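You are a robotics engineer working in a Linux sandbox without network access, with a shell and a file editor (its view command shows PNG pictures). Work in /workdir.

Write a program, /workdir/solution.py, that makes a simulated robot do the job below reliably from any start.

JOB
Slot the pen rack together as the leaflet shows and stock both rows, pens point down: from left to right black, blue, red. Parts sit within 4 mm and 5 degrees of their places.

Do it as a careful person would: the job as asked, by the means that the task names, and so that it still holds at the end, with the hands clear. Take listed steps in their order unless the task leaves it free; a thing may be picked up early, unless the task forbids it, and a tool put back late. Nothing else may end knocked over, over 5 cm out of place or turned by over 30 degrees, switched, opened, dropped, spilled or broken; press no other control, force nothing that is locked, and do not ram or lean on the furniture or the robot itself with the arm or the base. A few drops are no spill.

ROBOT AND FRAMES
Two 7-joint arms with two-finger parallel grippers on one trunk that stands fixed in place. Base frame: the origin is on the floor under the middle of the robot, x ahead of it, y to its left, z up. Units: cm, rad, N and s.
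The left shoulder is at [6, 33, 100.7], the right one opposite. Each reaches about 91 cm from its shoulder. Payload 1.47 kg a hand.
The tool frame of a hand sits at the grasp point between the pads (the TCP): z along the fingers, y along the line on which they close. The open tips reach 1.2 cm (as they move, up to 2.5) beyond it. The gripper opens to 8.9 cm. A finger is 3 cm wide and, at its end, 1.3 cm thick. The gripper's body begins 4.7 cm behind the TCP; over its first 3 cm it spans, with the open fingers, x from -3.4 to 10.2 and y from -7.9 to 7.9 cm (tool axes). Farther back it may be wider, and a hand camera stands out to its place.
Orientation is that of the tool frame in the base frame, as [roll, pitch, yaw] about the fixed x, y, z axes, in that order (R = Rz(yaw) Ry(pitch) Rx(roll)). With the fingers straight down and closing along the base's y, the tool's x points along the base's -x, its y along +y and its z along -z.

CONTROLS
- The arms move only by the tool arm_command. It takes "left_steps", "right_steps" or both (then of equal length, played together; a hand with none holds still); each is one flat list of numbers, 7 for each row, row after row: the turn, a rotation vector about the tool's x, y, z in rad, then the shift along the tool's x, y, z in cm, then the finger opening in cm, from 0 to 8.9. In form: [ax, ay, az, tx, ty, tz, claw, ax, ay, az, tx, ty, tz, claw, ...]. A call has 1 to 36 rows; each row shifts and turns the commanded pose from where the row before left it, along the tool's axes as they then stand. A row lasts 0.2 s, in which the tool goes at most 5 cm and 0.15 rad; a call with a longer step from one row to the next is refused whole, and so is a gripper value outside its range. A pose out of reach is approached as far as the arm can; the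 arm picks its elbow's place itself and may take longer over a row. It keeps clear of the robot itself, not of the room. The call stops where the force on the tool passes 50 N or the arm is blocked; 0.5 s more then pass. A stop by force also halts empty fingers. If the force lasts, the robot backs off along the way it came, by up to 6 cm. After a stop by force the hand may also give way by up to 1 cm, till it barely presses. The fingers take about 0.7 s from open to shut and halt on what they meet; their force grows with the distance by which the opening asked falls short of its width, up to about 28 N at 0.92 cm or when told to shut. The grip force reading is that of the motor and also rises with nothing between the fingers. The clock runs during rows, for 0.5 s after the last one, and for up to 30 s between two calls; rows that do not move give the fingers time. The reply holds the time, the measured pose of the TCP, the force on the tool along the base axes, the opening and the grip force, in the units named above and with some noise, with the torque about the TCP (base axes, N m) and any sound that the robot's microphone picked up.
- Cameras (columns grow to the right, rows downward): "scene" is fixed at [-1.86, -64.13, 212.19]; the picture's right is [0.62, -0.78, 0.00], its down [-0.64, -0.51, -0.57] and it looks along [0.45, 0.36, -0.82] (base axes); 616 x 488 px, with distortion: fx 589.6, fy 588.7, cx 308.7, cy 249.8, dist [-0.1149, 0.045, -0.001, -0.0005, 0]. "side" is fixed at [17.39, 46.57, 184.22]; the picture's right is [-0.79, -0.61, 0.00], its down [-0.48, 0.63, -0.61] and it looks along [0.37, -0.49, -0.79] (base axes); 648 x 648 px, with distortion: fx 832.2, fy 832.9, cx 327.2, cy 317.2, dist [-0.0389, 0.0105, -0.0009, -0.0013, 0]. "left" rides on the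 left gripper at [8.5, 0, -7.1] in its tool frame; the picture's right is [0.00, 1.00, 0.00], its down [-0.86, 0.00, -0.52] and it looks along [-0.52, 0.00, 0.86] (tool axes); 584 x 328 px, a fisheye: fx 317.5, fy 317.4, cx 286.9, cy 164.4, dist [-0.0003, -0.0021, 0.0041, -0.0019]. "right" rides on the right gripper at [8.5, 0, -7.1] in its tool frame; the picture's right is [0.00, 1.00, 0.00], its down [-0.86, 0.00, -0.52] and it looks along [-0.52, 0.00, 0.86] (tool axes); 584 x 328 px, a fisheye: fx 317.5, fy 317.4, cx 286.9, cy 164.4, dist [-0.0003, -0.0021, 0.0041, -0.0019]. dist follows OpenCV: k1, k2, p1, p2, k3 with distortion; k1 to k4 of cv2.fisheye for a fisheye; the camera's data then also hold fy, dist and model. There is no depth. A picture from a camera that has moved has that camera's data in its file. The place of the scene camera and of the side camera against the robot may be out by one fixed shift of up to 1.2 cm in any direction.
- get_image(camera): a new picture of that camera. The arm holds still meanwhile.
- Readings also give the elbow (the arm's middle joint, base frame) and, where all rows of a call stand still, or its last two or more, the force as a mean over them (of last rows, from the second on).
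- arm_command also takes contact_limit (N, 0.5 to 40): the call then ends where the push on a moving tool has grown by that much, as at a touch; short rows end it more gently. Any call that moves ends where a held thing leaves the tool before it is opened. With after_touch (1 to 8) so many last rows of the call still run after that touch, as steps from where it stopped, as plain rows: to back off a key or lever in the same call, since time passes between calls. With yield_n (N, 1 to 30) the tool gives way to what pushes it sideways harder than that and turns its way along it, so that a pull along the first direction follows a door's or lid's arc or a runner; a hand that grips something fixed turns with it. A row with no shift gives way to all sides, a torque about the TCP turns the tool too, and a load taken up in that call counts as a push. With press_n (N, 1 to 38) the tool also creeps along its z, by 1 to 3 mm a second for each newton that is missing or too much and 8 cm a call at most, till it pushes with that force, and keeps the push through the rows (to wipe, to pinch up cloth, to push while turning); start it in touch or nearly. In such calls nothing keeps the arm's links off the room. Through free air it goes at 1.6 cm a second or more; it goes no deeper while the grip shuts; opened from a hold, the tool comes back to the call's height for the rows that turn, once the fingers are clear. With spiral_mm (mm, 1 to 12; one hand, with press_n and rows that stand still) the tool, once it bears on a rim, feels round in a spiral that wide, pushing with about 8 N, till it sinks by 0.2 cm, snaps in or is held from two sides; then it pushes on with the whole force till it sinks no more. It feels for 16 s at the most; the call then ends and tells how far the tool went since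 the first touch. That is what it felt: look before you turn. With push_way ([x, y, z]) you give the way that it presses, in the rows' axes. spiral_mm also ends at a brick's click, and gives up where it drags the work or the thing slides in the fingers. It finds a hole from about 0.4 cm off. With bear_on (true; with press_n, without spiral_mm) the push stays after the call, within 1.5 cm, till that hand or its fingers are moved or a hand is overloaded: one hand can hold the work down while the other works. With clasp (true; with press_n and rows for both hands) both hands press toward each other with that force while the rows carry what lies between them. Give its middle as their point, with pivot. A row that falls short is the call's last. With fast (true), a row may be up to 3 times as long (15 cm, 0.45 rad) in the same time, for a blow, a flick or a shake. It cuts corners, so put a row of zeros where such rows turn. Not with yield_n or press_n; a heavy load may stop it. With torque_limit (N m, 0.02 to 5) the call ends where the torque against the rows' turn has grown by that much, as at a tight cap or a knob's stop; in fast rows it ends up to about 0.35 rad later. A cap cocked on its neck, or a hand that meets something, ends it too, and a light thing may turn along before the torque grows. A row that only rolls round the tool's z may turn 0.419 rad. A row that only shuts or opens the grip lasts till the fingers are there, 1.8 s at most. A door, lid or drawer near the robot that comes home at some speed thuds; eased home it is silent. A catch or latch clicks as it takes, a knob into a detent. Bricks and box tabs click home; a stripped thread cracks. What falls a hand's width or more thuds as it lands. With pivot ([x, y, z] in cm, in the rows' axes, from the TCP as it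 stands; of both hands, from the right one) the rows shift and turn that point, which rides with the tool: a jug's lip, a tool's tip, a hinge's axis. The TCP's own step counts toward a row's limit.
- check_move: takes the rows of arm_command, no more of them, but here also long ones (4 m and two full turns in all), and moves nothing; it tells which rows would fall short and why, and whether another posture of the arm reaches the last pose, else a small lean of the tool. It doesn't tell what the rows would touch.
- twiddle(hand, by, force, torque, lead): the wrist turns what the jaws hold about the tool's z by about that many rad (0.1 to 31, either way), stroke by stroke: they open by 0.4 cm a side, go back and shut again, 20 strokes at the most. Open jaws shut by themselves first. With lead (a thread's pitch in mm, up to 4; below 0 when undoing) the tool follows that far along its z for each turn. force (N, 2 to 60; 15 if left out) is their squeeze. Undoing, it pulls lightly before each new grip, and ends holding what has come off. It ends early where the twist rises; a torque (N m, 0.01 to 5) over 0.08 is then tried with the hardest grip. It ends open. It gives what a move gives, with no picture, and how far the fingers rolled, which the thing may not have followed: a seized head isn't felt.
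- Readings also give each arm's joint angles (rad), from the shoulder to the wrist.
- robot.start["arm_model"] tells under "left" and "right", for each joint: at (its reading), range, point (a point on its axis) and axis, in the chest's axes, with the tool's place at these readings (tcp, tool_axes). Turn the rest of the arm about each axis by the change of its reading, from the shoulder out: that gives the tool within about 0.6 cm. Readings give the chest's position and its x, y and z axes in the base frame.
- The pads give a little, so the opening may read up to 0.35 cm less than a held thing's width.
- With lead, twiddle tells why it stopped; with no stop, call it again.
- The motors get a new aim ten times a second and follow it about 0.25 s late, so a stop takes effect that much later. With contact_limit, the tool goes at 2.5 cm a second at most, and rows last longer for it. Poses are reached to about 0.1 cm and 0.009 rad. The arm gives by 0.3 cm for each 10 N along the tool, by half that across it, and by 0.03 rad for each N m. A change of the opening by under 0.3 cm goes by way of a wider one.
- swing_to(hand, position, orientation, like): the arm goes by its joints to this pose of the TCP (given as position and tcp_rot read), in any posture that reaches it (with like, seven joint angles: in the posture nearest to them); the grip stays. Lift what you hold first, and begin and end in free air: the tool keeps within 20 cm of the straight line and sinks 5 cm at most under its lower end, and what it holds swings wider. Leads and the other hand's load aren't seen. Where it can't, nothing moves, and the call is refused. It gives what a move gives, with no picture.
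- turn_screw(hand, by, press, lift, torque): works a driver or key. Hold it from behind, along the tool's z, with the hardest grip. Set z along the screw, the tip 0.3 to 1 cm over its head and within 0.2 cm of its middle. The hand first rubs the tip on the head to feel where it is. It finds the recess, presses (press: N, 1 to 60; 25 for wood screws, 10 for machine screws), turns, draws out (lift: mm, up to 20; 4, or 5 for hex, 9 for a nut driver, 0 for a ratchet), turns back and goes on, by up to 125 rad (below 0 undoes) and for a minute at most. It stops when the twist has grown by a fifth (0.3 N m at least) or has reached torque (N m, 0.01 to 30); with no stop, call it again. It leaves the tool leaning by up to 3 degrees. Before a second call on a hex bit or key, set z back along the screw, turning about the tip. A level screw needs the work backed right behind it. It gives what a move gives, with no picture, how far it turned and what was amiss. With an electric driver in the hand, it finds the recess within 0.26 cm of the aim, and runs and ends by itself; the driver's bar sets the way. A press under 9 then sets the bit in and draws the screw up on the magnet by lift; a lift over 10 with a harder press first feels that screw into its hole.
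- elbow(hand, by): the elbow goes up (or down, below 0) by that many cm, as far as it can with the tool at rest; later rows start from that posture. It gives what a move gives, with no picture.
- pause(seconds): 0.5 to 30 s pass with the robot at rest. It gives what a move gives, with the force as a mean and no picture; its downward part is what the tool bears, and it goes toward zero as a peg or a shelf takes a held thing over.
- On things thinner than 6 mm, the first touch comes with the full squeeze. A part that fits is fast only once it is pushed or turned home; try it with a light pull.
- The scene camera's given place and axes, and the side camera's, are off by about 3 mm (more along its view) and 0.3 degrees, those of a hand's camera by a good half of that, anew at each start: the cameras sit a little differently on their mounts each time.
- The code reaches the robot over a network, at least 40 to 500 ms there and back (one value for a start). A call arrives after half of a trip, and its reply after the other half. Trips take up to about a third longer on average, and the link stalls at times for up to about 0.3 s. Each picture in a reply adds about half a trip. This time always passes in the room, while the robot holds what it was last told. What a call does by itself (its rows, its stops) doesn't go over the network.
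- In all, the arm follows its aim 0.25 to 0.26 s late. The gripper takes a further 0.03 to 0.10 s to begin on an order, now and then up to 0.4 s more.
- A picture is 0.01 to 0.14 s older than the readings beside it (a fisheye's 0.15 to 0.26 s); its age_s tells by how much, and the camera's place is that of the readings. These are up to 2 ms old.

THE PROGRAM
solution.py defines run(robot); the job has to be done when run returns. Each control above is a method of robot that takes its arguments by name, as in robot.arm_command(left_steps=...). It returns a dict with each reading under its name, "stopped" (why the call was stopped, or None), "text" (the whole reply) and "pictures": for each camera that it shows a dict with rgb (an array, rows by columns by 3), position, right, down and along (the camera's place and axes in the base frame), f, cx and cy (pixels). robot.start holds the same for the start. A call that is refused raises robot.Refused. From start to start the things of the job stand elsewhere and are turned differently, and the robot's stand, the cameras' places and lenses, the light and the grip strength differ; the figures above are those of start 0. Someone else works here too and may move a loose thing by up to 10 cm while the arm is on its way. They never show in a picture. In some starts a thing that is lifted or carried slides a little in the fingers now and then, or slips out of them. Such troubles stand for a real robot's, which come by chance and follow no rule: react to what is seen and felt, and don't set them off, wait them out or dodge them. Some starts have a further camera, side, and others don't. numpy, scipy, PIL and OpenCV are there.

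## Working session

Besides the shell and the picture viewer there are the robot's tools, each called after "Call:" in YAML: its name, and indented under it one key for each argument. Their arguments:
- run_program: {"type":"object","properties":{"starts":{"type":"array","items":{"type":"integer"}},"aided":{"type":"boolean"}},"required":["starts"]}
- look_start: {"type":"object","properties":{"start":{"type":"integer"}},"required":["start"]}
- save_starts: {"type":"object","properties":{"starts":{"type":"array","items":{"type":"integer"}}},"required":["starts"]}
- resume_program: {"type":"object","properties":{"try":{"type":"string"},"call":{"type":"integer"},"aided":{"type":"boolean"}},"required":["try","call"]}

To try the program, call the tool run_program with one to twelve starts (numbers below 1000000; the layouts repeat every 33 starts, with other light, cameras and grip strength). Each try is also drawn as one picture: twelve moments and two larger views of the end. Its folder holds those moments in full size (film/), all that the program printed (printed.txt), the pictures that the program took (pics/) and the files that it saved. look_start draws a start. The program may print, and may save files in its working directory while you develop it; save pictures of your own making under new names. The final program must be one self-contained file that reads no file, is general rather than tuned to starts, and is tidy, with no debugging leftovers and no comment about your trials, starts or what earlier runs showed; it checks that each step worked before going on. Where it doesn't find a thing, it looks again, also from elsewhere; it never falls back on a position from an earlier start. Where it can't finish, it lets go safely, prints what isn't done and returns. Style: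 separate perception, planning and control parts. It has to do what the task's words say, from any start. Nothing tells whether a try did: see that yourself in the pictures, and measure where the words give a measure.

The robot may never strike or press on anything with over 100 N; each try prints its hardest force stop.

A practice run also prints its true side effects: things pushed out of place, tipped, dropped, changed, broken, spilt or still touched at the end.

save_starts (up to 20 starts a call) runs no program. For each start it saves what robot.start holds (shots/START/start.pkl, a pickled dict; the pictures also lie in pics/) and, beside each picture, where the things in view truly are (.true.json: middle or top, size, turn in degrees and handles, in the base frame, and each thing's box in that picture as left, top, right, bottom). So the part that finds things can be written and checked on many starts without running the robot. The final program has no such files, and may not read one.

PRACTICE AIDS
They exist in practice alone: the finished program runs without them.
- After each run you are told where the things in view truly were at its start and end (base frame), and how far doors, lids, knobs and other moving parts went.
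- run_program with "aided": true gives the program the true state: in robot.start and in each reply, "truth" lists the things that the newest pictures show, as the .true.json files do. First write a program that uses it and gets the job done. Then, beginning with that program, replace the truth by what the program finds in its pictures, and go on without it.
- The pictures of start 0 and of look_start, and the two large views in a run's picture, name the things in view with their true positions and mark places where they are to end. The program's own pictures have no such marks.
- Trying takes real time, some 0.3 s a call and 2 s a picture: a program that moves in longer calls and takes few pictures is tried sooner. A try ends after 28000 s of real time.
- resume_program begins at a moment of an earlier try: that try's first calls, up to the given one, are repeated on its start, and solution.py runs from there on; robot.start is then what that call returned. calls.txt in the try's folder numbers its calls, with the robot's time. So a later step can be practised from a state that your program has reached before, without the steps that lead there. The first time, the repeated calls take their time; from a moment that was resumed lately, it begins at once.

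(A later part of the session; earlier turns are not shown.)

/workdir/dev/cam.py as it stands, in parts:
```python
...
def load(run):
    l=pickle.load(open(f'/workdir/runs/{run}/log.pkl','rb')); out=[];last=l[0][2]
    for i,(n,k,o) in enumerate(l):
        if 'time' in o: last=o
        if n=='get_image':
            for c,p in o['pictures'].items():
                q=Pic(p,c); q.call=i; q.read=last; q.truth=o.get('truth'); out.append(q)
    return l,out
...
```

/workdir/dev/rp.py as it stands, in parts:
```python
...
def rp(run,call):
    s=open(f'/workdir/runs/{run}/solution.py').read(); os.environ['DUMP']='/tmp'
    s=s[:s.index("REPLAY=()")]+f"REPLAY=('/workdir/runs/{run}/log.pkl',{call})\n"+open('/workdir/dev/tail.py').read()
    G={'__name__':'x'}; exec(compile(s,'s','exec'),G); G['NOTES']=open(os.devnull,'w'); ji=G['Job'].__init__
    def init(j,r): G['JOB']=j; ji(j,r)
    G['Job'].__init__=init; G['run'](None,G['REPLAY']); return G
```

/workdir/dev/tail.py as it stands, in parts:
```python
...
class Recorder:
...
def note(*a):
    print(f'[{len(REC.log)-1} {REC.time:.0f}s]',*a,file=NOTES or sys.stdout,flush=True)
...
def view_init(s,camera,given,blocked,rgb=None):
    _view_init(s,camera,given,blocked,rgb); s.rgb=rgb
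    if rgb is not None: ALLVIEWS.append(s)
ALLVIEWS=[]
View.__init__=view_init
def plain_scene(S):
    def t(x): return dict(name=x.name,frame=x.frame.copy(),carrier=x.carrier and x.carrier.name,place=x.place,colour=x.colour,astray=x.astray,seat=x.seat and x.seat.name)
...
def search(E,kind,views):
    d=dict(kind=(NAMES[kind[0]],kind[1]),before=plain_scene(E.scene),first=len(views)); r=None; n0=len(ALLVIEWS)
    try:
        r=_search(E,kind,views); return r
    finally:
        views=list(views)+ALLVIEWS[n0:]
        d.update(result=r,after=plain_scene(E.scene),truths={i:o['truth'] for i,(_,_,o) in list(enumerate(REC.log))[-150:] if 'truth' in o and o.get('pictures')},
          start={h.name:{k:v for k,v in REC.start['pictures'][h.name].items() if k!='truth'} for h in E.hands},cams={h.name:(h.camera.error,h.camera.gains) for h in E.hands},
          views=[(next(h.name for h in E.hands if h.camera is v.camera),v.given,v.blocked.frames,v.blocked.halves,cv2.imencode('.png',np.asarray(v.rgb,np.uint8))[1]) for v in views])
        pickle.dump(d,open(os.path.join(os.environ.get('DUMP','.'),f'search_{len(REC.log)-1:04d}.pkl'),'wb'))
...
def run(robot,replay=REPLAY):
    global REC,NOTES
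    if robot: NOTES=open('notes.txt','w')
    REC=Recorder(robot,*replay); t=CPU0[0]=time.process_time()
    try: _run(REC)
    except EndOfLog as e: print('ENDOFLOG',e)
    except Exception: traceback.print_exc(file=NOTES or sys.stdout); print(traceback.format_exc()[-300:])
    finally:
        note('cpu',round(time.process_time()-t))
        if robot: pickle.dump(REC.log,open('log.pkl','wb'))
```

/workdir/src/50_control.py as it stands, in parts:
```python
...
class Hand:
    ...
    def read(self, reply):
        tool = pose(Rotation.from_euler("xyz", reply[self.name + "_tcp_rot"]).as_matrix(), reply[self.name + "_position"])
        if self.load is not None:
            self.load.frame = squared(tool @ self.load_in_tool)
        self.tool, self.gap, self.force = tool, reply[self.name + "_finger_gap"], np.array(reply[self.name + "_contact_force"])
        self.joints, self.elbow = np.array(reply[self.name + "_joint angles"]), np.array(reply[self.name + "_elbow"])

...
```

```bash
cd /workdir; dmesg 2>/dev/null | tail -5; ps aux | grep -c "solution" ; python3 - <<'E'
s=open('/workdir/dev/tail.py').read()
s=s.replace("    if rgb is not None: ALLVIEWS.append(s)\nALLVIEWS=[]\n","    if rgb is not None and SEARCHING: SEARCHING[-1].append((s.camera,s.given,s.blocked,rgb))\nSEARCHING=[]\n")
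s=s.replace("r=None; n0=len(ALLVIEWS)","r=None; SEARCHING.append([(v.camera,v.given,v.blocked,v.rgb) for v in views])")
s=s.replace("        views=list(views)+ALLVIEWS[n0:]\n","        views=SEARCHING.pop()\n")
s=s.replace("views=[(next(h.name for h in E.hands if h.camera is v.camera),v.given,v.blocked.frames,v.blocked.halves,cv2.imencode('.png',np.asarray(v.rgb,np.uint8))[1]) for v in views])","views=[(next(h.name for h in E.hands if h.camera is c),g,b.frames,b.halves,cv2.imencode('.png',np.asarray(rgb,np.uint8))[1]) for c,g,b,rgb in views])")
s=s.replace("note('cpu',round(time.process_time()-t))","note('cpu',round(time.process_time()-t),'rss',__import__('resource').getrusage(0).ru_maxrss//1024)")
open('/workdir/dev/tail.py','w').write(s)
E
grep -n "TROUBLE" runs/026*/notes.txt | cut -c1-150; grep -n -B22 -A1 "TROUBLE the plate met" runs/026_start55/notes.txt | cut -c1-220
```

```text
1
runs/026_start52/notes.txt:705:[467 1047s] TROUBLE the red pen of the front row does not go in
runs/026_start52/notes.txt:896:[593 1366s] TROUBLE the red pen of the back row does not sit in its place
runs/026_start52/notes.txt:1175:[738 1677s] TROUBLE the red pen of the back row does not go in
runs/026_start55/notes.txt:94:[78 170s] TROUBLE the plate met something on its way to the table
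runs/026_start55/notes.txt:317:[257 460s] TROUBLE the hole plate is not where it was
runs/026_start56/notes.txt:571:[374 803s] TROUBLE the blue pen of the back row does not go in
runs/026_start60/notes.txt:537:[361 628s] TROUBLE the blue pen of the back row does not go in
72-[58 133s] r travel 2 [  40.94  -42.15  110.92 -179.79    0.      0.17] q [ 0.23 -0.42 -0.37  2.01 -0.14  1.52 -0.11]
73-[59 134s] swung [-0.23 -0.38 -0.02  2.01 -0.01  1.51 -0.25]
74-[59 134s] pick hole plate left 0.87 [ -0.15   0.     2.39 180.   -35.     0.  ] 5.74 True None
75-[61 139s] trim [ 0.25 -0.04 -0.  ] [-0.1  -0.01  0.14]
76-[61 139s] l travel 1 [  81.12    7.68   92.94 -161.98  -17.3   -64.34] q [ 0.21  0.97  0.26  0.87 -0.28  0.9  -0.63]
77-[62 139s] measure hole plate [84.15  3.95 75.53 -0.02  0.01 -2.26] d [ 0.02 -0.01  0.01 -0.01 -0.07  0.11] 193 193 0.97
78-[65 143s] trim [-0.23 -0.    0.14] [ 0.28  0.09 -0.08]
79-[65 143s] l travel 1 [  83.77    3.96   80.56 -179.68  -34.89   -2.52] q [ 0.44  1.23 -0.12  0.82 -0.21  0.54  0.55]
80-[66 143s] measure hole plate [84.15  3.95 75.5  -0.03  0.03 -2.31] d [ 0.01 -0.   -0.03 -0.01  0.02 -0.05] 349 349 0.99
81-[67 146s] trim [-0.05  0.04 -0.08] [ 0.3   0.07 -0.03]
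82-[68 147s] trim [-0.02 -0.05 -0.04] [-0.38 -0.08  0.02]
83-[69 148s] trim [-0.02 -0.05 -0.05] [-0.38 -0.08  0.02]
84-[70 150s] l arm_c {'contact_limit': 3.0} [84.03  4.02 77.9 ] F [ 0.3  0.5 -0.2] gap 5.98 
85-[70 150s] at [ 0.02 -0.06  0.01 -0.29  0.09 -0.23] False
86-[71 152s] gripped 5.76 [ 0.6 -1.2  1.3] [ 0.08 -0.03 -0.   -0.29  0.04 -0.23]
87-[73 155s] measure hole plate [84.07  3.99 80.48  0.05  0.35 -2.29] d [ 0.03  0.01 -0.04  0.36  0.21  0.05] 93 93 0.95
88-[75 165s] trim [ 0.07  0.04 -0.19] [-0.04 -0.28  0.05]
89-[75 165s] l travel 2 [ 86.94  44.05  81.64 179.51 -35.52   0.29] q [-0.25  1.1   0.17  1.06 -0.06  0.39 -0.17]
90-[76 165s] measure hole plate [87.09 44.05 79.2   0.17 -0.24  0.02] d [ 0.01  0.01  0.04  0.21  0.04 -0.03] 91 96 0.9
91-[77 168s] l arm_c {'contact_limit': 3.0} [86.93 43.99 77.51] F [ 0.5 -0.5  0.3] gap 5.76 
92-[78 170s] l arm_c {'contact_limit': 3.0} [87.23 44.15 77.27] F [-0.2 -0.3 -0.4] gap 5.76 the left wrist leant on something, up to 13 N
93-[78 170s] laid [87.4  44.14 74.83 -0.11 -0.53  0.17]
94:[78 170s] TROUBLE the plate met something on its way to the table
95-[79 172s] l arm_c {'contact_limit': 8.0} [86.91 43.96 77.42] F [-0.6 -0.1 -0.9] gap 5.76 the left wrist leant on something, up to 13 N
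```

```bash
cd /workdir; for s in 56 60; do echo == $s; awk '/pick pen/{buf=""} {buf=buf"\n"$0} /does not go in/{print buf; exit}' runs/026_start$s/notes.txt | grep -v "measure \(base\|side\|hole\|pen block\)\|trim\|travel" | cut -c1-200 | head -60; done
```

```text
== 56

[332 594s] pick pen right 0.72 [ -0.65   0.    10.53 180.   -30.     0.  ] 1.1 True None
[335 597s] measure pen [ 67.04 -26.46  74.62   0.04  -0.33 -27.22] d [ 0.01  0.03  0.03  0.13 -0.12 -0.  ] 64 80 0.75
[339 605s] measure pen [ 67.09 -26.5   74.5    0.16  -0.29 -27.39] d [ 0.08 -0.05 -0.1   0.29  0.08 -0.  ] 120 140 0.83
[341 612s] r arm_c {'contact_limit': 3.0} [ 67.23 -25.74  85.21] F [0.  0.3 0.5] gap 2.11 
[341 612s] at [-0.02 -0.03 -0.23  0.1  -0.13  0.04] False
[342 613s] gripped 1.04 [-0.5  0.7 -0.5] [-0.03 -0.   -0.21 -0.01 -0.13  0.04]
[349 630s] measure pen [62.53 -3.09 88.02  0.14 -0.34  0.39] d [ 0.03 -0.04  0.03 -0.04 -0.42 -0.  ] 61 78 0.73
[352 634s] measure pen [62.79 -3.1  85.   -0.43 -0.03 -0.1 ] d [-0.   -0.1  -0.02 -0.21  0.14 -0.  ] 53 76 0.65
[352 634s] depths [-1.12]
[356 689s] r arm_c {'contact_limit': 2.0} [61.77 -2.91 94.02] F [ 0.2 -1.1 -0.5] gap 1.04 
[356 689s] peck 0 0 [-0.04  0.04 -0.55] [ 0.2 -1.1 -0.5]
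[358 689s] measure pen [62.5  -3.06 83.28 -0.13  0.03 -0.13] d [ 0.02 -0.05 -0.05 -0.06 -0.17 -0.  ] 46 70 0.61
[358 689s] depths [0.57]
[359 781s] r arm_c {'contact_limit': 3.0} [61.75 -2.81 93.  ] F [1.2 0.2 1.1] gap 1.04 stopped in row 5 (right hand): the force on the tool changed by as much as was asked; the commanded pose now lies
[360 783s] r arm_c {'contact_limit': 3.0} [61.73 -2.8  93.  ] F [0.3 0.3 1. ] gap 1.04 stopped in row 5 (right hand): the force on the tool changed by as much as was asked; the commanded pose now lies
[360 783s] home 3.0 [-0.11  0.04  3.87 -0.13 -0.08 -0.03] [0.3 0.3 1. ]
[362 783s] measure pen [62.41 -2.99 82.24 -0.18  0.91 -0.08] d [-0.08 -0.04 -0.02 -0.06  0.99  0.  ] 39 63 0.57
[362 783s] depths [1.6]
[363 786s] r arm_c {'contact_limit': 5.0} [61.77 -2.77 93.  ] F [-1.   0.6  0.3] gap 1.04 stopped in row 3 (right hand): the force on the tool changed by as much as was asked; the commanded pose now l
[364 788s] r arm_c {'contact_limit': 5.0} [61.7  -2.9  92.98] F [-0.5  0.1  0.5] gap 1.04 stopped in row 6 (right hand): the force on the tool changed by as much as was asked; the commanded pose now l
[364 788s] home 5.0 [-0.19 -0.05  3.83  0.07  0.74 -0.11] [-0.5  0.1  0.5]
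[366 788s] measure pen [62.34 -3.06 82.22  0.06  2.   -0.16] d [-0.07 -0.02 -0.   -0.01  1.26  0.  ] 44 65 0.63
[366 788s] depths [1.63]
[367 792s] r arm_c {'contact_limit': 8.0} [61.74 -2.85 92.97] F [0.  1.  0.6] gap 1.04 stopped in row 4 (right hand): the force on the tool changed by as much as was asked; the commanded pose now lies
[368 795s] r arm_c {'contact_limit': 8.0} [61.72 -2.8  92.98] F [-0.6 -0.4  0.4] gap 1.04 stopped in row 9 (right hand): the force on the tool changed by as much as was asked; the commanded pose now l
[368 795s] home 8.0 [-0.04  0.05  3.85  0.22  0.98 -0.04] [-0.6 -0.4  0.4]
[370 795s] measure pen [62.53 -2.93 82.23  0.23  1.2   0.05] d [-0.02  0.   -0.01  0.03  0.24 -0.  ] 41 68 0.56
[370 795s] depths [1.64]
[371 799s] r arm_c {'contact_limit': 12.0} [61.68 -2.76 92.96] F [-0.5  0.3  1. ] gap 1.04 stopped in row 5 (right hand): the force on the tool changed by as much as was asked; the commanded pose now 
[372 803s] r arm_c {'contact_limit': 12.0} [61.8  -2.68 92.94] F [0.6 0.2 0.6] gap 1.04 stopped in row 14 (right hand): the force on the tool changed by as much as was asked; the commanded pose now li
[372 803s] home 12.0 [ 0.3   0.15  3.82  0.17 -0.51 -0.09] [0.6 0.2 0.6]
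[374 803s] measure pen [62.63 -2.82 82.23  0.19  0.52  0.02] d [-0.3   0.    0.01  0.01  1.04 -0.  ] 40 64 0.58
[374 803s] depths [1.65]
[374 803s] TROUBLE the blue pen of the back row does not go in
== 60

[319 550s] pick pen right 0.61 [ -0.23   0.    13.48 180.   -10.     0.  ] 1.1 True None
[322 555s] measure pen [ 67.39 -31.44  74.57  -0.16  -0.05  37.44] d [-0.02 -0.06 -0.1   0.25  0.12  0.  ] 53 80 0.62
[326 560s] measure pen [ 67.37 -31.42  74.55  -0.25  -0.03  37.94] d [-0.08  0.   -0.04  0.   -0.19 -0.  ] 99 156 0.61
[328 565s] r arm_c {'contact_limit': 3.0} [ 67.09 -31.61  87.95] F [-0.1 -0.3  0.6] gap 2.07 
[328 565s] at [-0.1   0.12  0.06  0.15 -0.13  0.  ] False
[329 566s] gripped 1.34 [-1.6  1.2  0.8] [-0.09  0.08  0.04  0.17  0.1  -0.11]
[336 582s] measure pen [62.59 -7.88 87.81  0.19 -0.27 -0.22] d [0.05 0.08 0.1  0.16 0.11 0.  ] 63 79 0.75
[339 586s] measure pen [62.45 -8.   85.14  0.59  0.19 -0.19] d [-0.03  0.07  0.03  0.23 -0.05 -0.  ] 63 78 0.76
[339 586s] depths [-1.21]
[343 596s] r arm_c {'contact_limit': 2.0} [62.23 -8.11 96.58] F [ 0.1  0.1 -0.6] gap 1.3 
[343 596s] peck 0 0 [ 0.03 -0.03 -0.64] [ 0.1  0.1 -0.6]
[345 596s] measure pen [62.59 -8.01 83.35  0.08 -0.02 -0.2 ] d [-0.02  0.07  0.06  0.18  0.13  0.  ] 57 72 0.74
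[345 596s] depths [0.59]
[346 600s] r arm_c {'contact_limit': 3.0} [62.23 -8.12 95.77] F [ 0.5  1.  -0.5] gap 1.3 stopped in row 5 (right hand): the force on the tool changed by as much as was asked; the commanded pose now li
[347 602s] r arm_c {'contact_limit': 3.0} [62.24 -8.07 95.77] F [ 0.2 -0.2  0.2] gap 1.3 stopped in row 4 (right hand): the force on the tool changed by as much as was asked; the commanded pose now li
[347 602s] home 3.0 [ 0.01 -0.    4.14  0.08 -0.08 -0.08] [ 0.2 -0.2  0.2]
[349 602s] measure pen [62.54 -7.9  82.5   0.25  0.46 -0.2 ] d [-0.07  0.07 -0.05  0.17  0.54  0.  ] 53 65 0.76
[349 602s] depths [1.45]
[350 607s] r arm_c {'contact_limit': 5.0} [62.27 -8.04 95.77] F [ 0.3  0.2 -0.2] gap 1.3 stopped in row 3 (right hand): the force on the tool changed by as much as was asked; the commanded pose now li
[351 610s] r arm_c {'contact_limit': 5.0} [62.26 -8.04 95.77] F [-0.2 -0.5  1. ] gap 1.3 stopped in row 6 (right hand): the force on the tool changed by as much as was asked; the commanded pose now li
[351 610s] home 5.0 [-0.05  0.1   4.09  0.25  0.52 -0.22] [-0.2 -0.5  1. ]
[353 610s] measure pen [62.45 -7.8  82.52  0.48  0.96 -0.2 ] d [-0.1   0.07  0.02  0.23  0.44  0.  ] 54 64 0.78
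[353 610s] depths [1.43]
[354 616s] r arm_c {'contact_limit': 8.0} [62.29 -8.01 95.76] F [0.1 0.5 1.5] gap 1.3 stopped in row 4 (right hand): the force on the tool changed by as much as was asked; the commanded pose now lies 
[355 618s] r arm_c {'contact_limit': 8.0} [62.3  -8.04 95.75] F [0.9 0.3 0.7] gap 1.3 stopped in row 8 (right hand): the force on the tool changed by as much as was asked; the commanded pose now lies 
[355 618s] home 8.0 [0.03 0.12 4.1  0.25 0.38 0.33] [0.9 0.3 0.7]
[357 618s] measure pen [62.33 -7.78 82.54  0.45  1.82  0.4 ] d [-0.29  0.07  0.03  0.2   1.43  0.  ] 53 67 0.74
[357 618s] depths [1.38]
[358 624s] r arm_c {'contact_limit': 12.0} [62.32 -7.9  95.7 ] F [ 0.1 -0.5  0.8] gap 1.3 stopped in row 5 (right hand): the force on the tool changed by as much as was asked; the commanded pose now l
[359 628s] r arm_c {'contact_limit': 12.0} [62.43 -8.01 95.68] F [ 1.  -0.3  1.3] gap 1.3 stopped in row 14 (right hand): the force on the tool changed by as much as was asked; the commanded pose now 
[359 628s] home 12.0 [ 0.19  0.09  4.07 -0.09  0.33  0.16] [ 1.  -0.3  1.3]
[361 628s] measure pen [61.93 -7.83 82.6  -0.11  4.76  0.04] d [-0.88  0.05  0.12 -0.01  4.44  0.  ] 42 65 0.6
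[361 628s] depths [1.36]
[361 628s] TROUBLE the blue pen of the back row does not go in
```

```bash
cd /workdir; cat dev/pics.py; grep "^\[34[67] \|^\[359 " runs/026_start60/notes.txt | cut -c1-600; grep "SEATED\|TROUBLE\|pick" runs/026_start60/notes.txt | cut -c1-120; python3 dev/pics.py 026_start60 344 345 348 349 360 361
```

```text
"""pics.py RUN CALL...: the pictures of these calls (or the next ones) on one sheet v/a.png"""
import pickle,cv2,numpy as np,sys
l=pickle.load(open(f'/workdir/runs/{sys.argv[1]}/log.pkl','rb')); ims=[]
for c in map(int,sys.argv[2:]):
    while l[c][0]!='get_image': c+=1
    im=np.ascontiguousarray(list(l[c][2]['pictures'].values())[0]['rgb'][...,::-1]); im=cv2.resize(im,(584,328)); cv2.putText(im,f'{c} {l[c][1]["camera"]}',(4,16),0,.55,(0,255,255),2); ims.append(im)
n=3 if len(ims)>4 else 2
ims+=[0*ims[0]]*(-len(ims)%n)
cv2.imwrite('/workdir/v/a.png',np.vstack([np.hstack(ims[i:i+n]) for i in range(0,len(ims),n)]))
[346 600s] r arm_c {'contact_limit': 3.0} [62.23 -8.12 95.77] F [ 0.5  1.  -0.5] gap 1.3 stopped in row 5 (right hand): the force on the tool changed by as much as was asked; the commanded pose now lies on the row's line, as far along as the tool got
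[347 602s] r arm_c {'contact_limit': 3.0} [62.24 -8.07 95.77] F [ 0.2 -0.2  0.2] gap 1.3 stopped in row 4 (right hand): the force on the tool changed by as much as was asked; the commanded pose now lies on the row's line, as far along as the tool got
[347 602s] home 3.0 [ 0.01 -0.    4.14  0.08 -0.08 -0.08] [ 0.2 -0.2  0.2]
[359 628s] r arm_c {'contact_limit': 12.0} [62.43 -8.01 95.68] F [ 1.  -0.3  1.3] gap 1.3 stopped in row 14 (right hand): the force on the tool changed by as much as was asked; the commanded pose now lies on the row's line, as far along as the tool got
[359 628s] home 12.0 [ 0.19  0.09  4.07 -0.09  0.33  0.16] [ 1.  -0.3  1.3]
[59 131s] pick side panel left 0.64 [  2.2   0.    8.8 180.   15.  180. ] 0.5 True None
[97 189s] SEATED right side panel
[103 201s] pick side panel left 0.24 [  3.2   0.   11.6 180.    0.    0. ] 0.5 True None
[141 256s] SEATED left side panel
[145 261s] pick hole plate right 1.28 [  0.26   0.     2.35 180.   -17.5    0.  ] 5.74 True None
[184 319s] SEATED front hole plate
[188 324s] pick hole plate right 1.26 [  0.04   0.     2.37 180.   -27.5    0.  ] 5.74 True None
[231 390s] SEATED back hole plate
[238 402s] pick header left 1.09 [  0.    0.   10.3 180.  -20.  -90. ] 0.5 True None
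[277 473s] SEATED header
[284 489s] pick pen right 0.81 [ -0.34   0.    12.46 180.   -15.     0.  ] 1.1 True None
[315 542s] SEATED black pen of the back row
[319 550s] pick pen right 0.61 [ -0.23   0.    13.48 180.   -10.     0.  ] 1.1 True None
[361 628s] TROUBLE the blue pen of the back row does not go in
[401 715s] SEATED blue pen of the back row
[405 780s] pick pen left 0.82 [ -0.65   0.    10.53 180.   -30.     0.  ] 1.1 True None
[437 883s] SEATED red pen of the back row
[441 895s] pick pen left 0.8 [ -1.     0.    10.24 180.   -50.     0.  ] 1.1 True None
[472 958s] SEATED blue pen of the front row
[477 968s] pick pen right 0.88 [ -0.23   0.    10.68 180.   -10.     0.  ] 1.1 True None
[508 1034s] SEATED black pen of the front row
[512 1043s] pick pen right 1.13 [ -0.23   0.    10.68 180.   -10.     0.  ] 1.1 True None
[543 1103s] SEATED red pen of the front row
```

View /workdir/v/a.png

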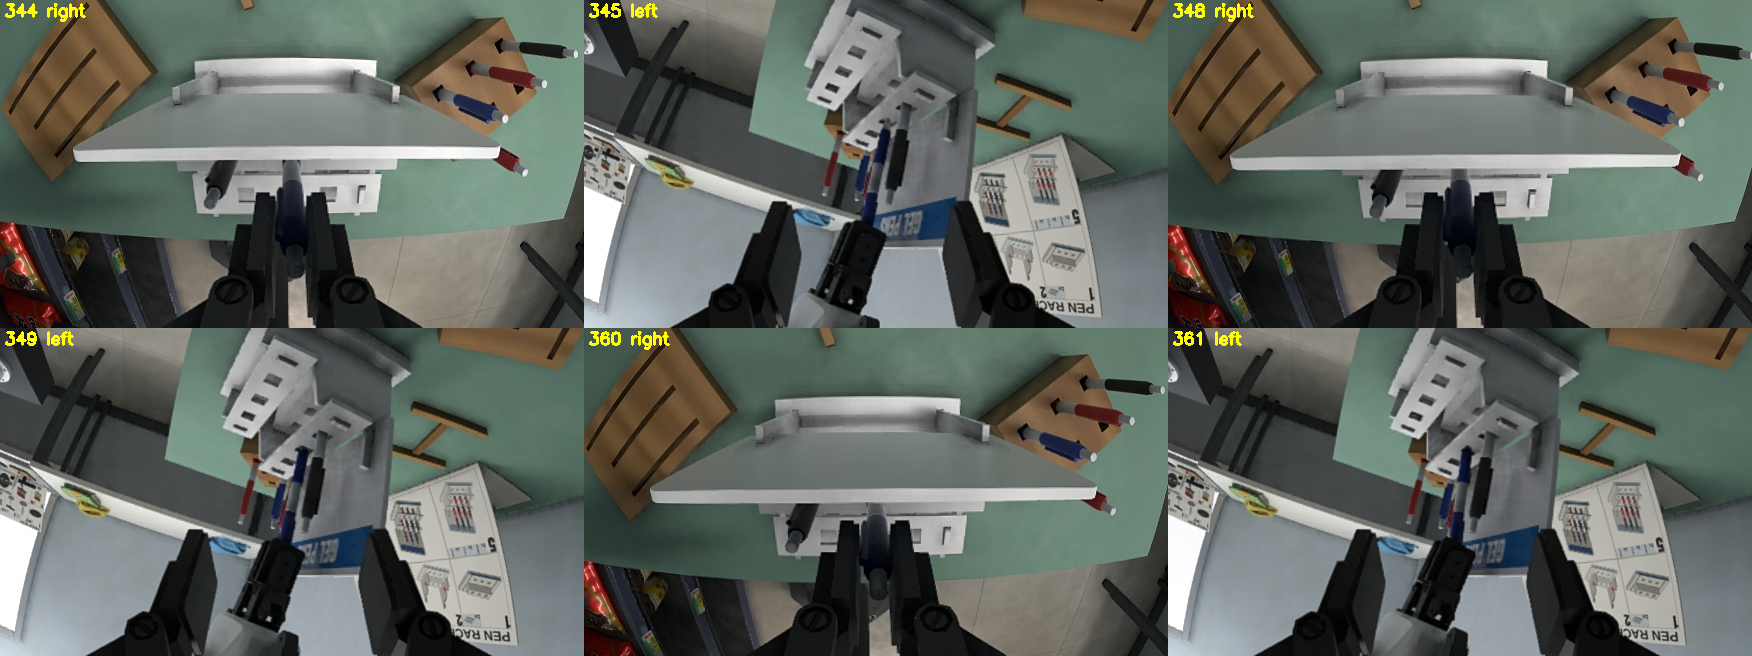

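```bash
cd /workdir; cat > /tmp/t.py <<'E'
import pickle,sys
def show(run,calls):
    l=pickle.load(open(f'/workdir/runs/{run}/log.pkl','rb'))
    for c in calls:
        tr=l[c][2]['truth']; T=tr['things'] if isinstance(tr,dict) else tr
        print(run,c,[(t['name'][:6],t['centre'],t['yaw'],t['tilt'],t['foot_top_z']) for t in T if t['name']=='hole plate' and t['centre'][2]>83 or t['name']=='click pen' and t['centre'][2]>86.5])
show('026_start60',[339,345,349,353,357,361]); show('026_start56',[352,358,362,366,370,374])
E
python3 /tmp/t.py; grep "measure hole plate \[6[23]" runs/026_start60/notes.txt | awk -F'[][]' '$2+0>330 && $2+0<400' | cut -c1-140;  grep "measure hole plate \[6[23]" runs/026_start56/notes.txt | awk -F'[][]' '$2+0>345 && $2+0<380' | cut -c1-140; awk -F'[][]' '$2+0>361 && $2+0<402' runs/026_start60/notes.txt | grep "measure pen \[\|peck\|home\|depths" | cut -c1-150
```

```text
026_start60 339 [('hole p', [62.6, -8.0, 83.6], -90.0, 0, [83.4, 83.9]), ('click ', [62.6, -8.2, 92.2], 64.0, 0, [85.0, 99.3])]
026_start60 345 [('hole p', [62.6, -8.0, 83.6], -90.0, 0, [83.4, 83.9]), ('click ', [62.7, -8.1, 90.3], 64.0, 0, [83.2, 97.5])]
026_start60 349 [('hole p', [62.6, -8.0, 83.6], -90.0, 0, [83.4, 83.9]), ('click ', [62.7, -8.1, 89.5], 64.0, 0, [82.4, 96.6])]
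026_start60 353 [('hole p', [62.6, -8.0, 83.6], -90.0, 0, [83.4, 83.9]), ('click ', [62.7, -8.1, 89.5], 64.0, 0, [82.4, 96.6])]
026_start60 357 [('hole p', [62.6, -8.1, 83.6], -90.0, 0, [83.4, 83.9]), ('click ', [62.7, -8.1, 89.5], 64.0, 1, [82.4, 96.6])]
026_start60 361 [('hole p', [62.5, -8.2, 83.7], -90.0, 0, [83.4, 83.9]), ('click ', [62.7, -8.2, 89.5], 62.0, 4, [82.3, 96.6])]
026_start56 352 [('hole p', [62.6, -3.0, 83.6], -90.0, 0, [83.4, 83.9]), ('click ', [62.6, -3.0, 92.2], -165.0, 0, [85.1, 99.3])]
026_start56 358 [('hole p', [62.6, -3.0, 83.6], -90.0, 0, [83.4, 83.9]), ('click ', [62.4, -2.9, 90.5], -165.0, 0, [83.4, 97.6])]
026_start56 362 [('hole p', [62.6, -3.0, 83.6], -90.0, 0, [83.4, 83.9]), ('click ', [62.3, -2.8, 89.5], -165.0, 0, [82.4, 96.6])]
026_start56 366 [('hole p', [62.6, -3.0, 83.6], -90.0, 0, [83.4, 83.9]), ('click ', [62.3, -2.9, 89.5], -165.0, 0, [82.4, 96.6])]
026_start56 370 [('hole p', [62.6, -2.9, 83.6], -90.0, 0, [83.4, 83.9]), ('click ', [62.4, -2.8, 89.5], -165.0, 1, [82.4, 96.6])]
026_start56 374 [('hole p', [62.6, -2.8, 83.7], -90.0, 0, [83.4, 83.9]), ('click ', [62.5, -2.7, 89.5], -165.0, 1, [82.4, 96.6])]
[336 582s] measure hole plate [62.6  -8.06 83.67  0.01  0.06  0.12] d [ 0.   -0.01  0.03 -0.06 -0.5   0.24] 172 187 0.9
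[339 586s] measure hole plate [62.57 -8.05 83.68  0.04  0.36 -0.13] d [-0.    0.    0.    0.03  0.3  -0.26] 142 160 0.86
[345 596s] measure hole plate [62.58 -8.02 83.7   0.08  0.19 -0.02] d [ 0.    0.02  0.02  0.03 -0.17  0.14] 135 152 0.86
[349 602s] measure hole plate [62.58 -8.01 83.7   0.09  0.29 -0.02] d [ 0.01  0.01 -0.    0.01  0.1  -0.14] 136 147 0.89
[353 610s] measure hole plate [62.57 -8.01 83.7   0.08  0.38 -0.03] d [-0.    0.01  0.01 -0.01  0.09 -0.04] 133 148 0.87
[357 618s] measure hole plate [62.61 -8.1  83.67  0.02  0.29  0.02] d [ 0.02 -0.1  -0.03 -0.05 -0.09  0.21] 133 149 0.86
[361 628s] measure hole plate [62.49 -8.17 83.71  0.05  0.44  0.06] d [-0.12 -0.06  0.04  0.03  0.14 -0.05] 139 158 0.85
[378 661s] measure hole plate [62.48 -8.06 83.67  0.04 -0.56  0.01] d [ 0.    0.11 -0.04 -0.02 -0.99 -0.1 ] 210 230 0.89
[381 667s] measure hole plate [62.48 -8.06 83.67  0.07 -0.44 -0.01] d [ 0.   -0.    0.    0.04  0.12  0.02] 178 206 0.84
[387 678s] measure hole plate [62.47 -8.09 83.68  0.1  -0.49  0.  ] d [-0.   -0.03  0.    0.03 -0.05  0.01] 166 195 0.83
[391 685s] measure hole plate [62.58 -8.11 83.67 -0.04 -0.7   0.07] d [ 0.1  -0.02 -0.   -0.14 -0.21  0.09] 159 185 0.84
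[395 692s] measure hole plate [62.58 -8.1  83.68 -0.04 -0.72  0.05] d [ 0.    0.01  0.   -0.   -0.02 -0.03] 160 184 0.85
[349 630s] measure hole plate [62.56 -3.07 83.62  0.01  0.31  0.47] d [-0.02 -0.06 -0.    0.07  0.26  0.11] 274 290 0.93
[352 634s] measure hole plate [62.53 -3.06 83.63  0.02  0.03  0.49] d [ 0.01  0.01  0.01  0.01 -0.27  0.09] 257 282 0.9
[358 689s] measure hole plate [62.53 -3.08 83.6   0.2   0.38  0.46] d [-0.02  0.01 -0.03  0.18  0.35 -0.1 ] 259 279 0.91
[362 783s] measure hole plate [62.53 -3.06 83.6   0.13  0.39  0.44] d [ 0.01  0.02 -0.   -0.07  0.02 -0.  ] 247 274 0.89
[366 788s] measure hole plate [62.54 -3.07 83.6   0.08  0.4   0.4 ] d [ 0.02 -0.02  0.01 -0.04  0.02 -0.18] 247 275 0.88
[370 795s] measure hole plate [62.58 -2.95 83.62  0.05  0.42  0.34] d [-0.    0.11  0.01 -0.05  0.01 -0.09] 250 284 0.87
[374 803s] measure hole plate [62.63 -2.84 83.63  0.08  0.38  0.01] d [ 0.05  0.1   0.01  0.03 -0.05 -0.33] 255 285 0.88
[378 661s] measure pen [62.95 -8.05 87.46 -1.35 -2.59 15.35] d [ 0.08 -0.15 -0.09 -0.34 -0.81 -0.  ] 63 76 0.78
[381 667s] measure pen [62.83 -8.07 85.12 -0.97  0.41 14.92] d [ 0.01 -0.09  0.03 -0.54  0.98  0.  ] 50 76 0.62
[381 667s] depths [-1.2]
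[385 678s] peck 0 0 [ 0.02 -0.03 -0.58] [-0.2  0.5 -0.1]
[387 678s] measure pen [62.57 -8.08 83.3   0.33 -1.05 14.87] d [ 0.08 -0.01 -0.03  0.15 -0.94 -0.  ] 53 71 0.7
[387 678s] depths [0.62]
[389 685s] home 3.0 [ 0.01 -0.14  4.08 -0.04 -0.71 -0.11] [-0.1 -0.1  1.5]
[391 685s] measure pen [62.61 -8.04 82.54  0.21 -0.73 14.88] d [-0.02  0.07  0.06  0.26 -0.02  0.  ] 50 66 0.7
[391 685s] depths [1.38]
[393 692s] home 5.0 [ 0.01  0.01  4.17  0.21 -0.84 -0.08] [ 0.5 -0.5 -0.2]
[395 692s] measure pen [62.36 -8.   82.52  0.34  0.26 14.88] d [-0.25  0.03 -0.05  0.13  1.1  -0.  ] 47 67 0.65
[395 692s] depths [1.41]
[398 708s] home 8.0 [ 0.24 -0.08  0.09  0.06 -0.14 -0.01] [0.6 1.9 0.4]
```

```bash
cd /workdir; cat > /tmp/t2.py <<'E'
import glob,re
from collections import Counter
C=Counter()
for f in sorted(glob.glob('/workdir/runs/02[356]_start*/notes.txt')):
    cur=None; homes=[]
    for l in open(f):
        if ' pick ' in l: cur=l.split('pick ')[1]; homes=[]
        if ' home ' in l and cur and cur.startswith('pen'):
            homes.append(float(re.findall(r'-?\d+\.\d*',l.split('[')[2])[2]))
        if ('SEATED' in l or 'does not go in' in l) and 'pen' in l:
            name=l.split('] ')[1].strip()
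            key=re.search(r'(\w+) pen of the (\w+)',l).groups()
            blocked=bool(homes) and homes[0]>1
            C[key,blocked]+=1
            if blocked: print(f.split('/')[3],name,homes,cur.strip()[:60])
            homes=[]
print(sorted(C.items()))
E
python3 /tmp/t2.py
```

```text
023_start33 SEATED blue pen of the back row [-0.01 -0.38  0.44 [4.03, 0.13] pen right 0.65 [ -0.55   0.    11.48 180.   -25.     0.  ] 1
023_start44 SEATED blue pen of the back row [0.17 0.21 0.55 [4.08, 0.05] pen right 0.78 [ -0.44   0.    11.52 180.   -20.     0.  ] 1
023_start44 SEATED blue pen of the front row [-0.12 -0.22  0. [4.09, 0.06] pen right 0.94 [ -0.44   0.    12.42 180.   -20.     0.  ] 1
023_start54 SEATED red pen of the front row [-0.05 -0.09  0.05 [4.05, 0.06] pen right 1.11 [  0.23   0.    10.68 180.    10.     0.  ] 1
025_start21 SEATED red pen of the front row [4.07, 0.06] pen right 0.92 [  0.11   0.    10.7  180.     5.     0.  ] 1
025_start27 TROUBLE the black pen of the front row does not go in [2.58, 2.52, 2.46, 2.32] pen right 0.91 [ -0.23   0.    10.68 180.   -10.     0.  ] 1
025_start42 SEATED red pen of the back row [4.07, 0.05] pen left 0.8 [ -0.34   0.    10.66 180.   -15.     0.  ] 1.1
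025_start45 SEATED blue pen of the front row [4.02, 0.74, 0.11] pen right 1.16 [ -0.23   0.    10.68 180.   -10.     0.  ] 1
025_start48 SEATED red pen of the front row [3.94, 3.88, -0.14] pen right 1.07 [ -0.55   0.    10.58 180.   -25.     0.  ] 1
026_start51 SEATED blue pen of the back row [3.88, -0.09] pen right 0.39 [ -1.     0.    10.24 180.   -50.     0.  ] 1
026_start52 SEATED blue pen of the front row [4.07, 0.05] pen right 1.0 [  0.11   0.    11.6  180.     5.     0.  ] 1.
026_start52 TROUBLE the red pen of the front row does not go in [4.11, 4.31, 4.28, 4.32] pen right 0.79 [ -0.44   0.    10.62 180.   -20.     0.  ] 1
026_start52 TROUBLE the red pen of the back row does not go in [4.87, 4.83, 4.75, 4.09] pen left -0.3 [ -0.65   0.    10.53 180.   -30.     0.  ] 1.
026_start52 SEATED red pen of the back row [4.86, 4.8, 4.63, 0.09] pen left -0.3 [ -0.65   0.    10.53 180.   -30.     0.  ] 1.
026_start56 TROUBLE the blue pen of the back row does not go in [3.87, 3.83, 3.85, 3.82] pen right 0.72 [ -0.65   0.    10.53 180.   -30.     0.  ] 1
026_start59 SEATED black pen of the back row [4.12, 0.14] pen right 0.98 [ -0.44   0.    11.52 180.   -20.     0.  ] 1
026_start60 TROUBLE the blue pen of the back row does not go in [4.14, 4.09, 4.1, 4.07] pen right 0.61 [ -0.23   0.    13.48 180.   -10.     0.  ] 1
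026_start60 SEATED blue pen of the back row [4.08, 4.17, 0.09] pen right 0.61 [ -0.23   0.    13.48 180.   -10.     0.  ] 1
026_start62 SEATED black pen of the back row [4.14, 4.13, 4.18, 0.14] pen right 0.53 [ -0.23   0.    13.48 180.   -10.     0.  ] 1
[((('black', 'back'), False), 29), ((('black', 'back'), True), 2), ((('black', 'front'), False), 26), ((('black', 'front'), True), 1), ((('blue', 'back'), False), 27), ((('blue', 'back'), True), 6), ((('blue', 'front'), False), 26), ((('blue', 'front'), True), 3), ((('red', 'back'), False), 29), ((('red', 'back'), True), 3), ((('red', 'front'), False), 23), ((('red', 'front'), True), 4)]
```

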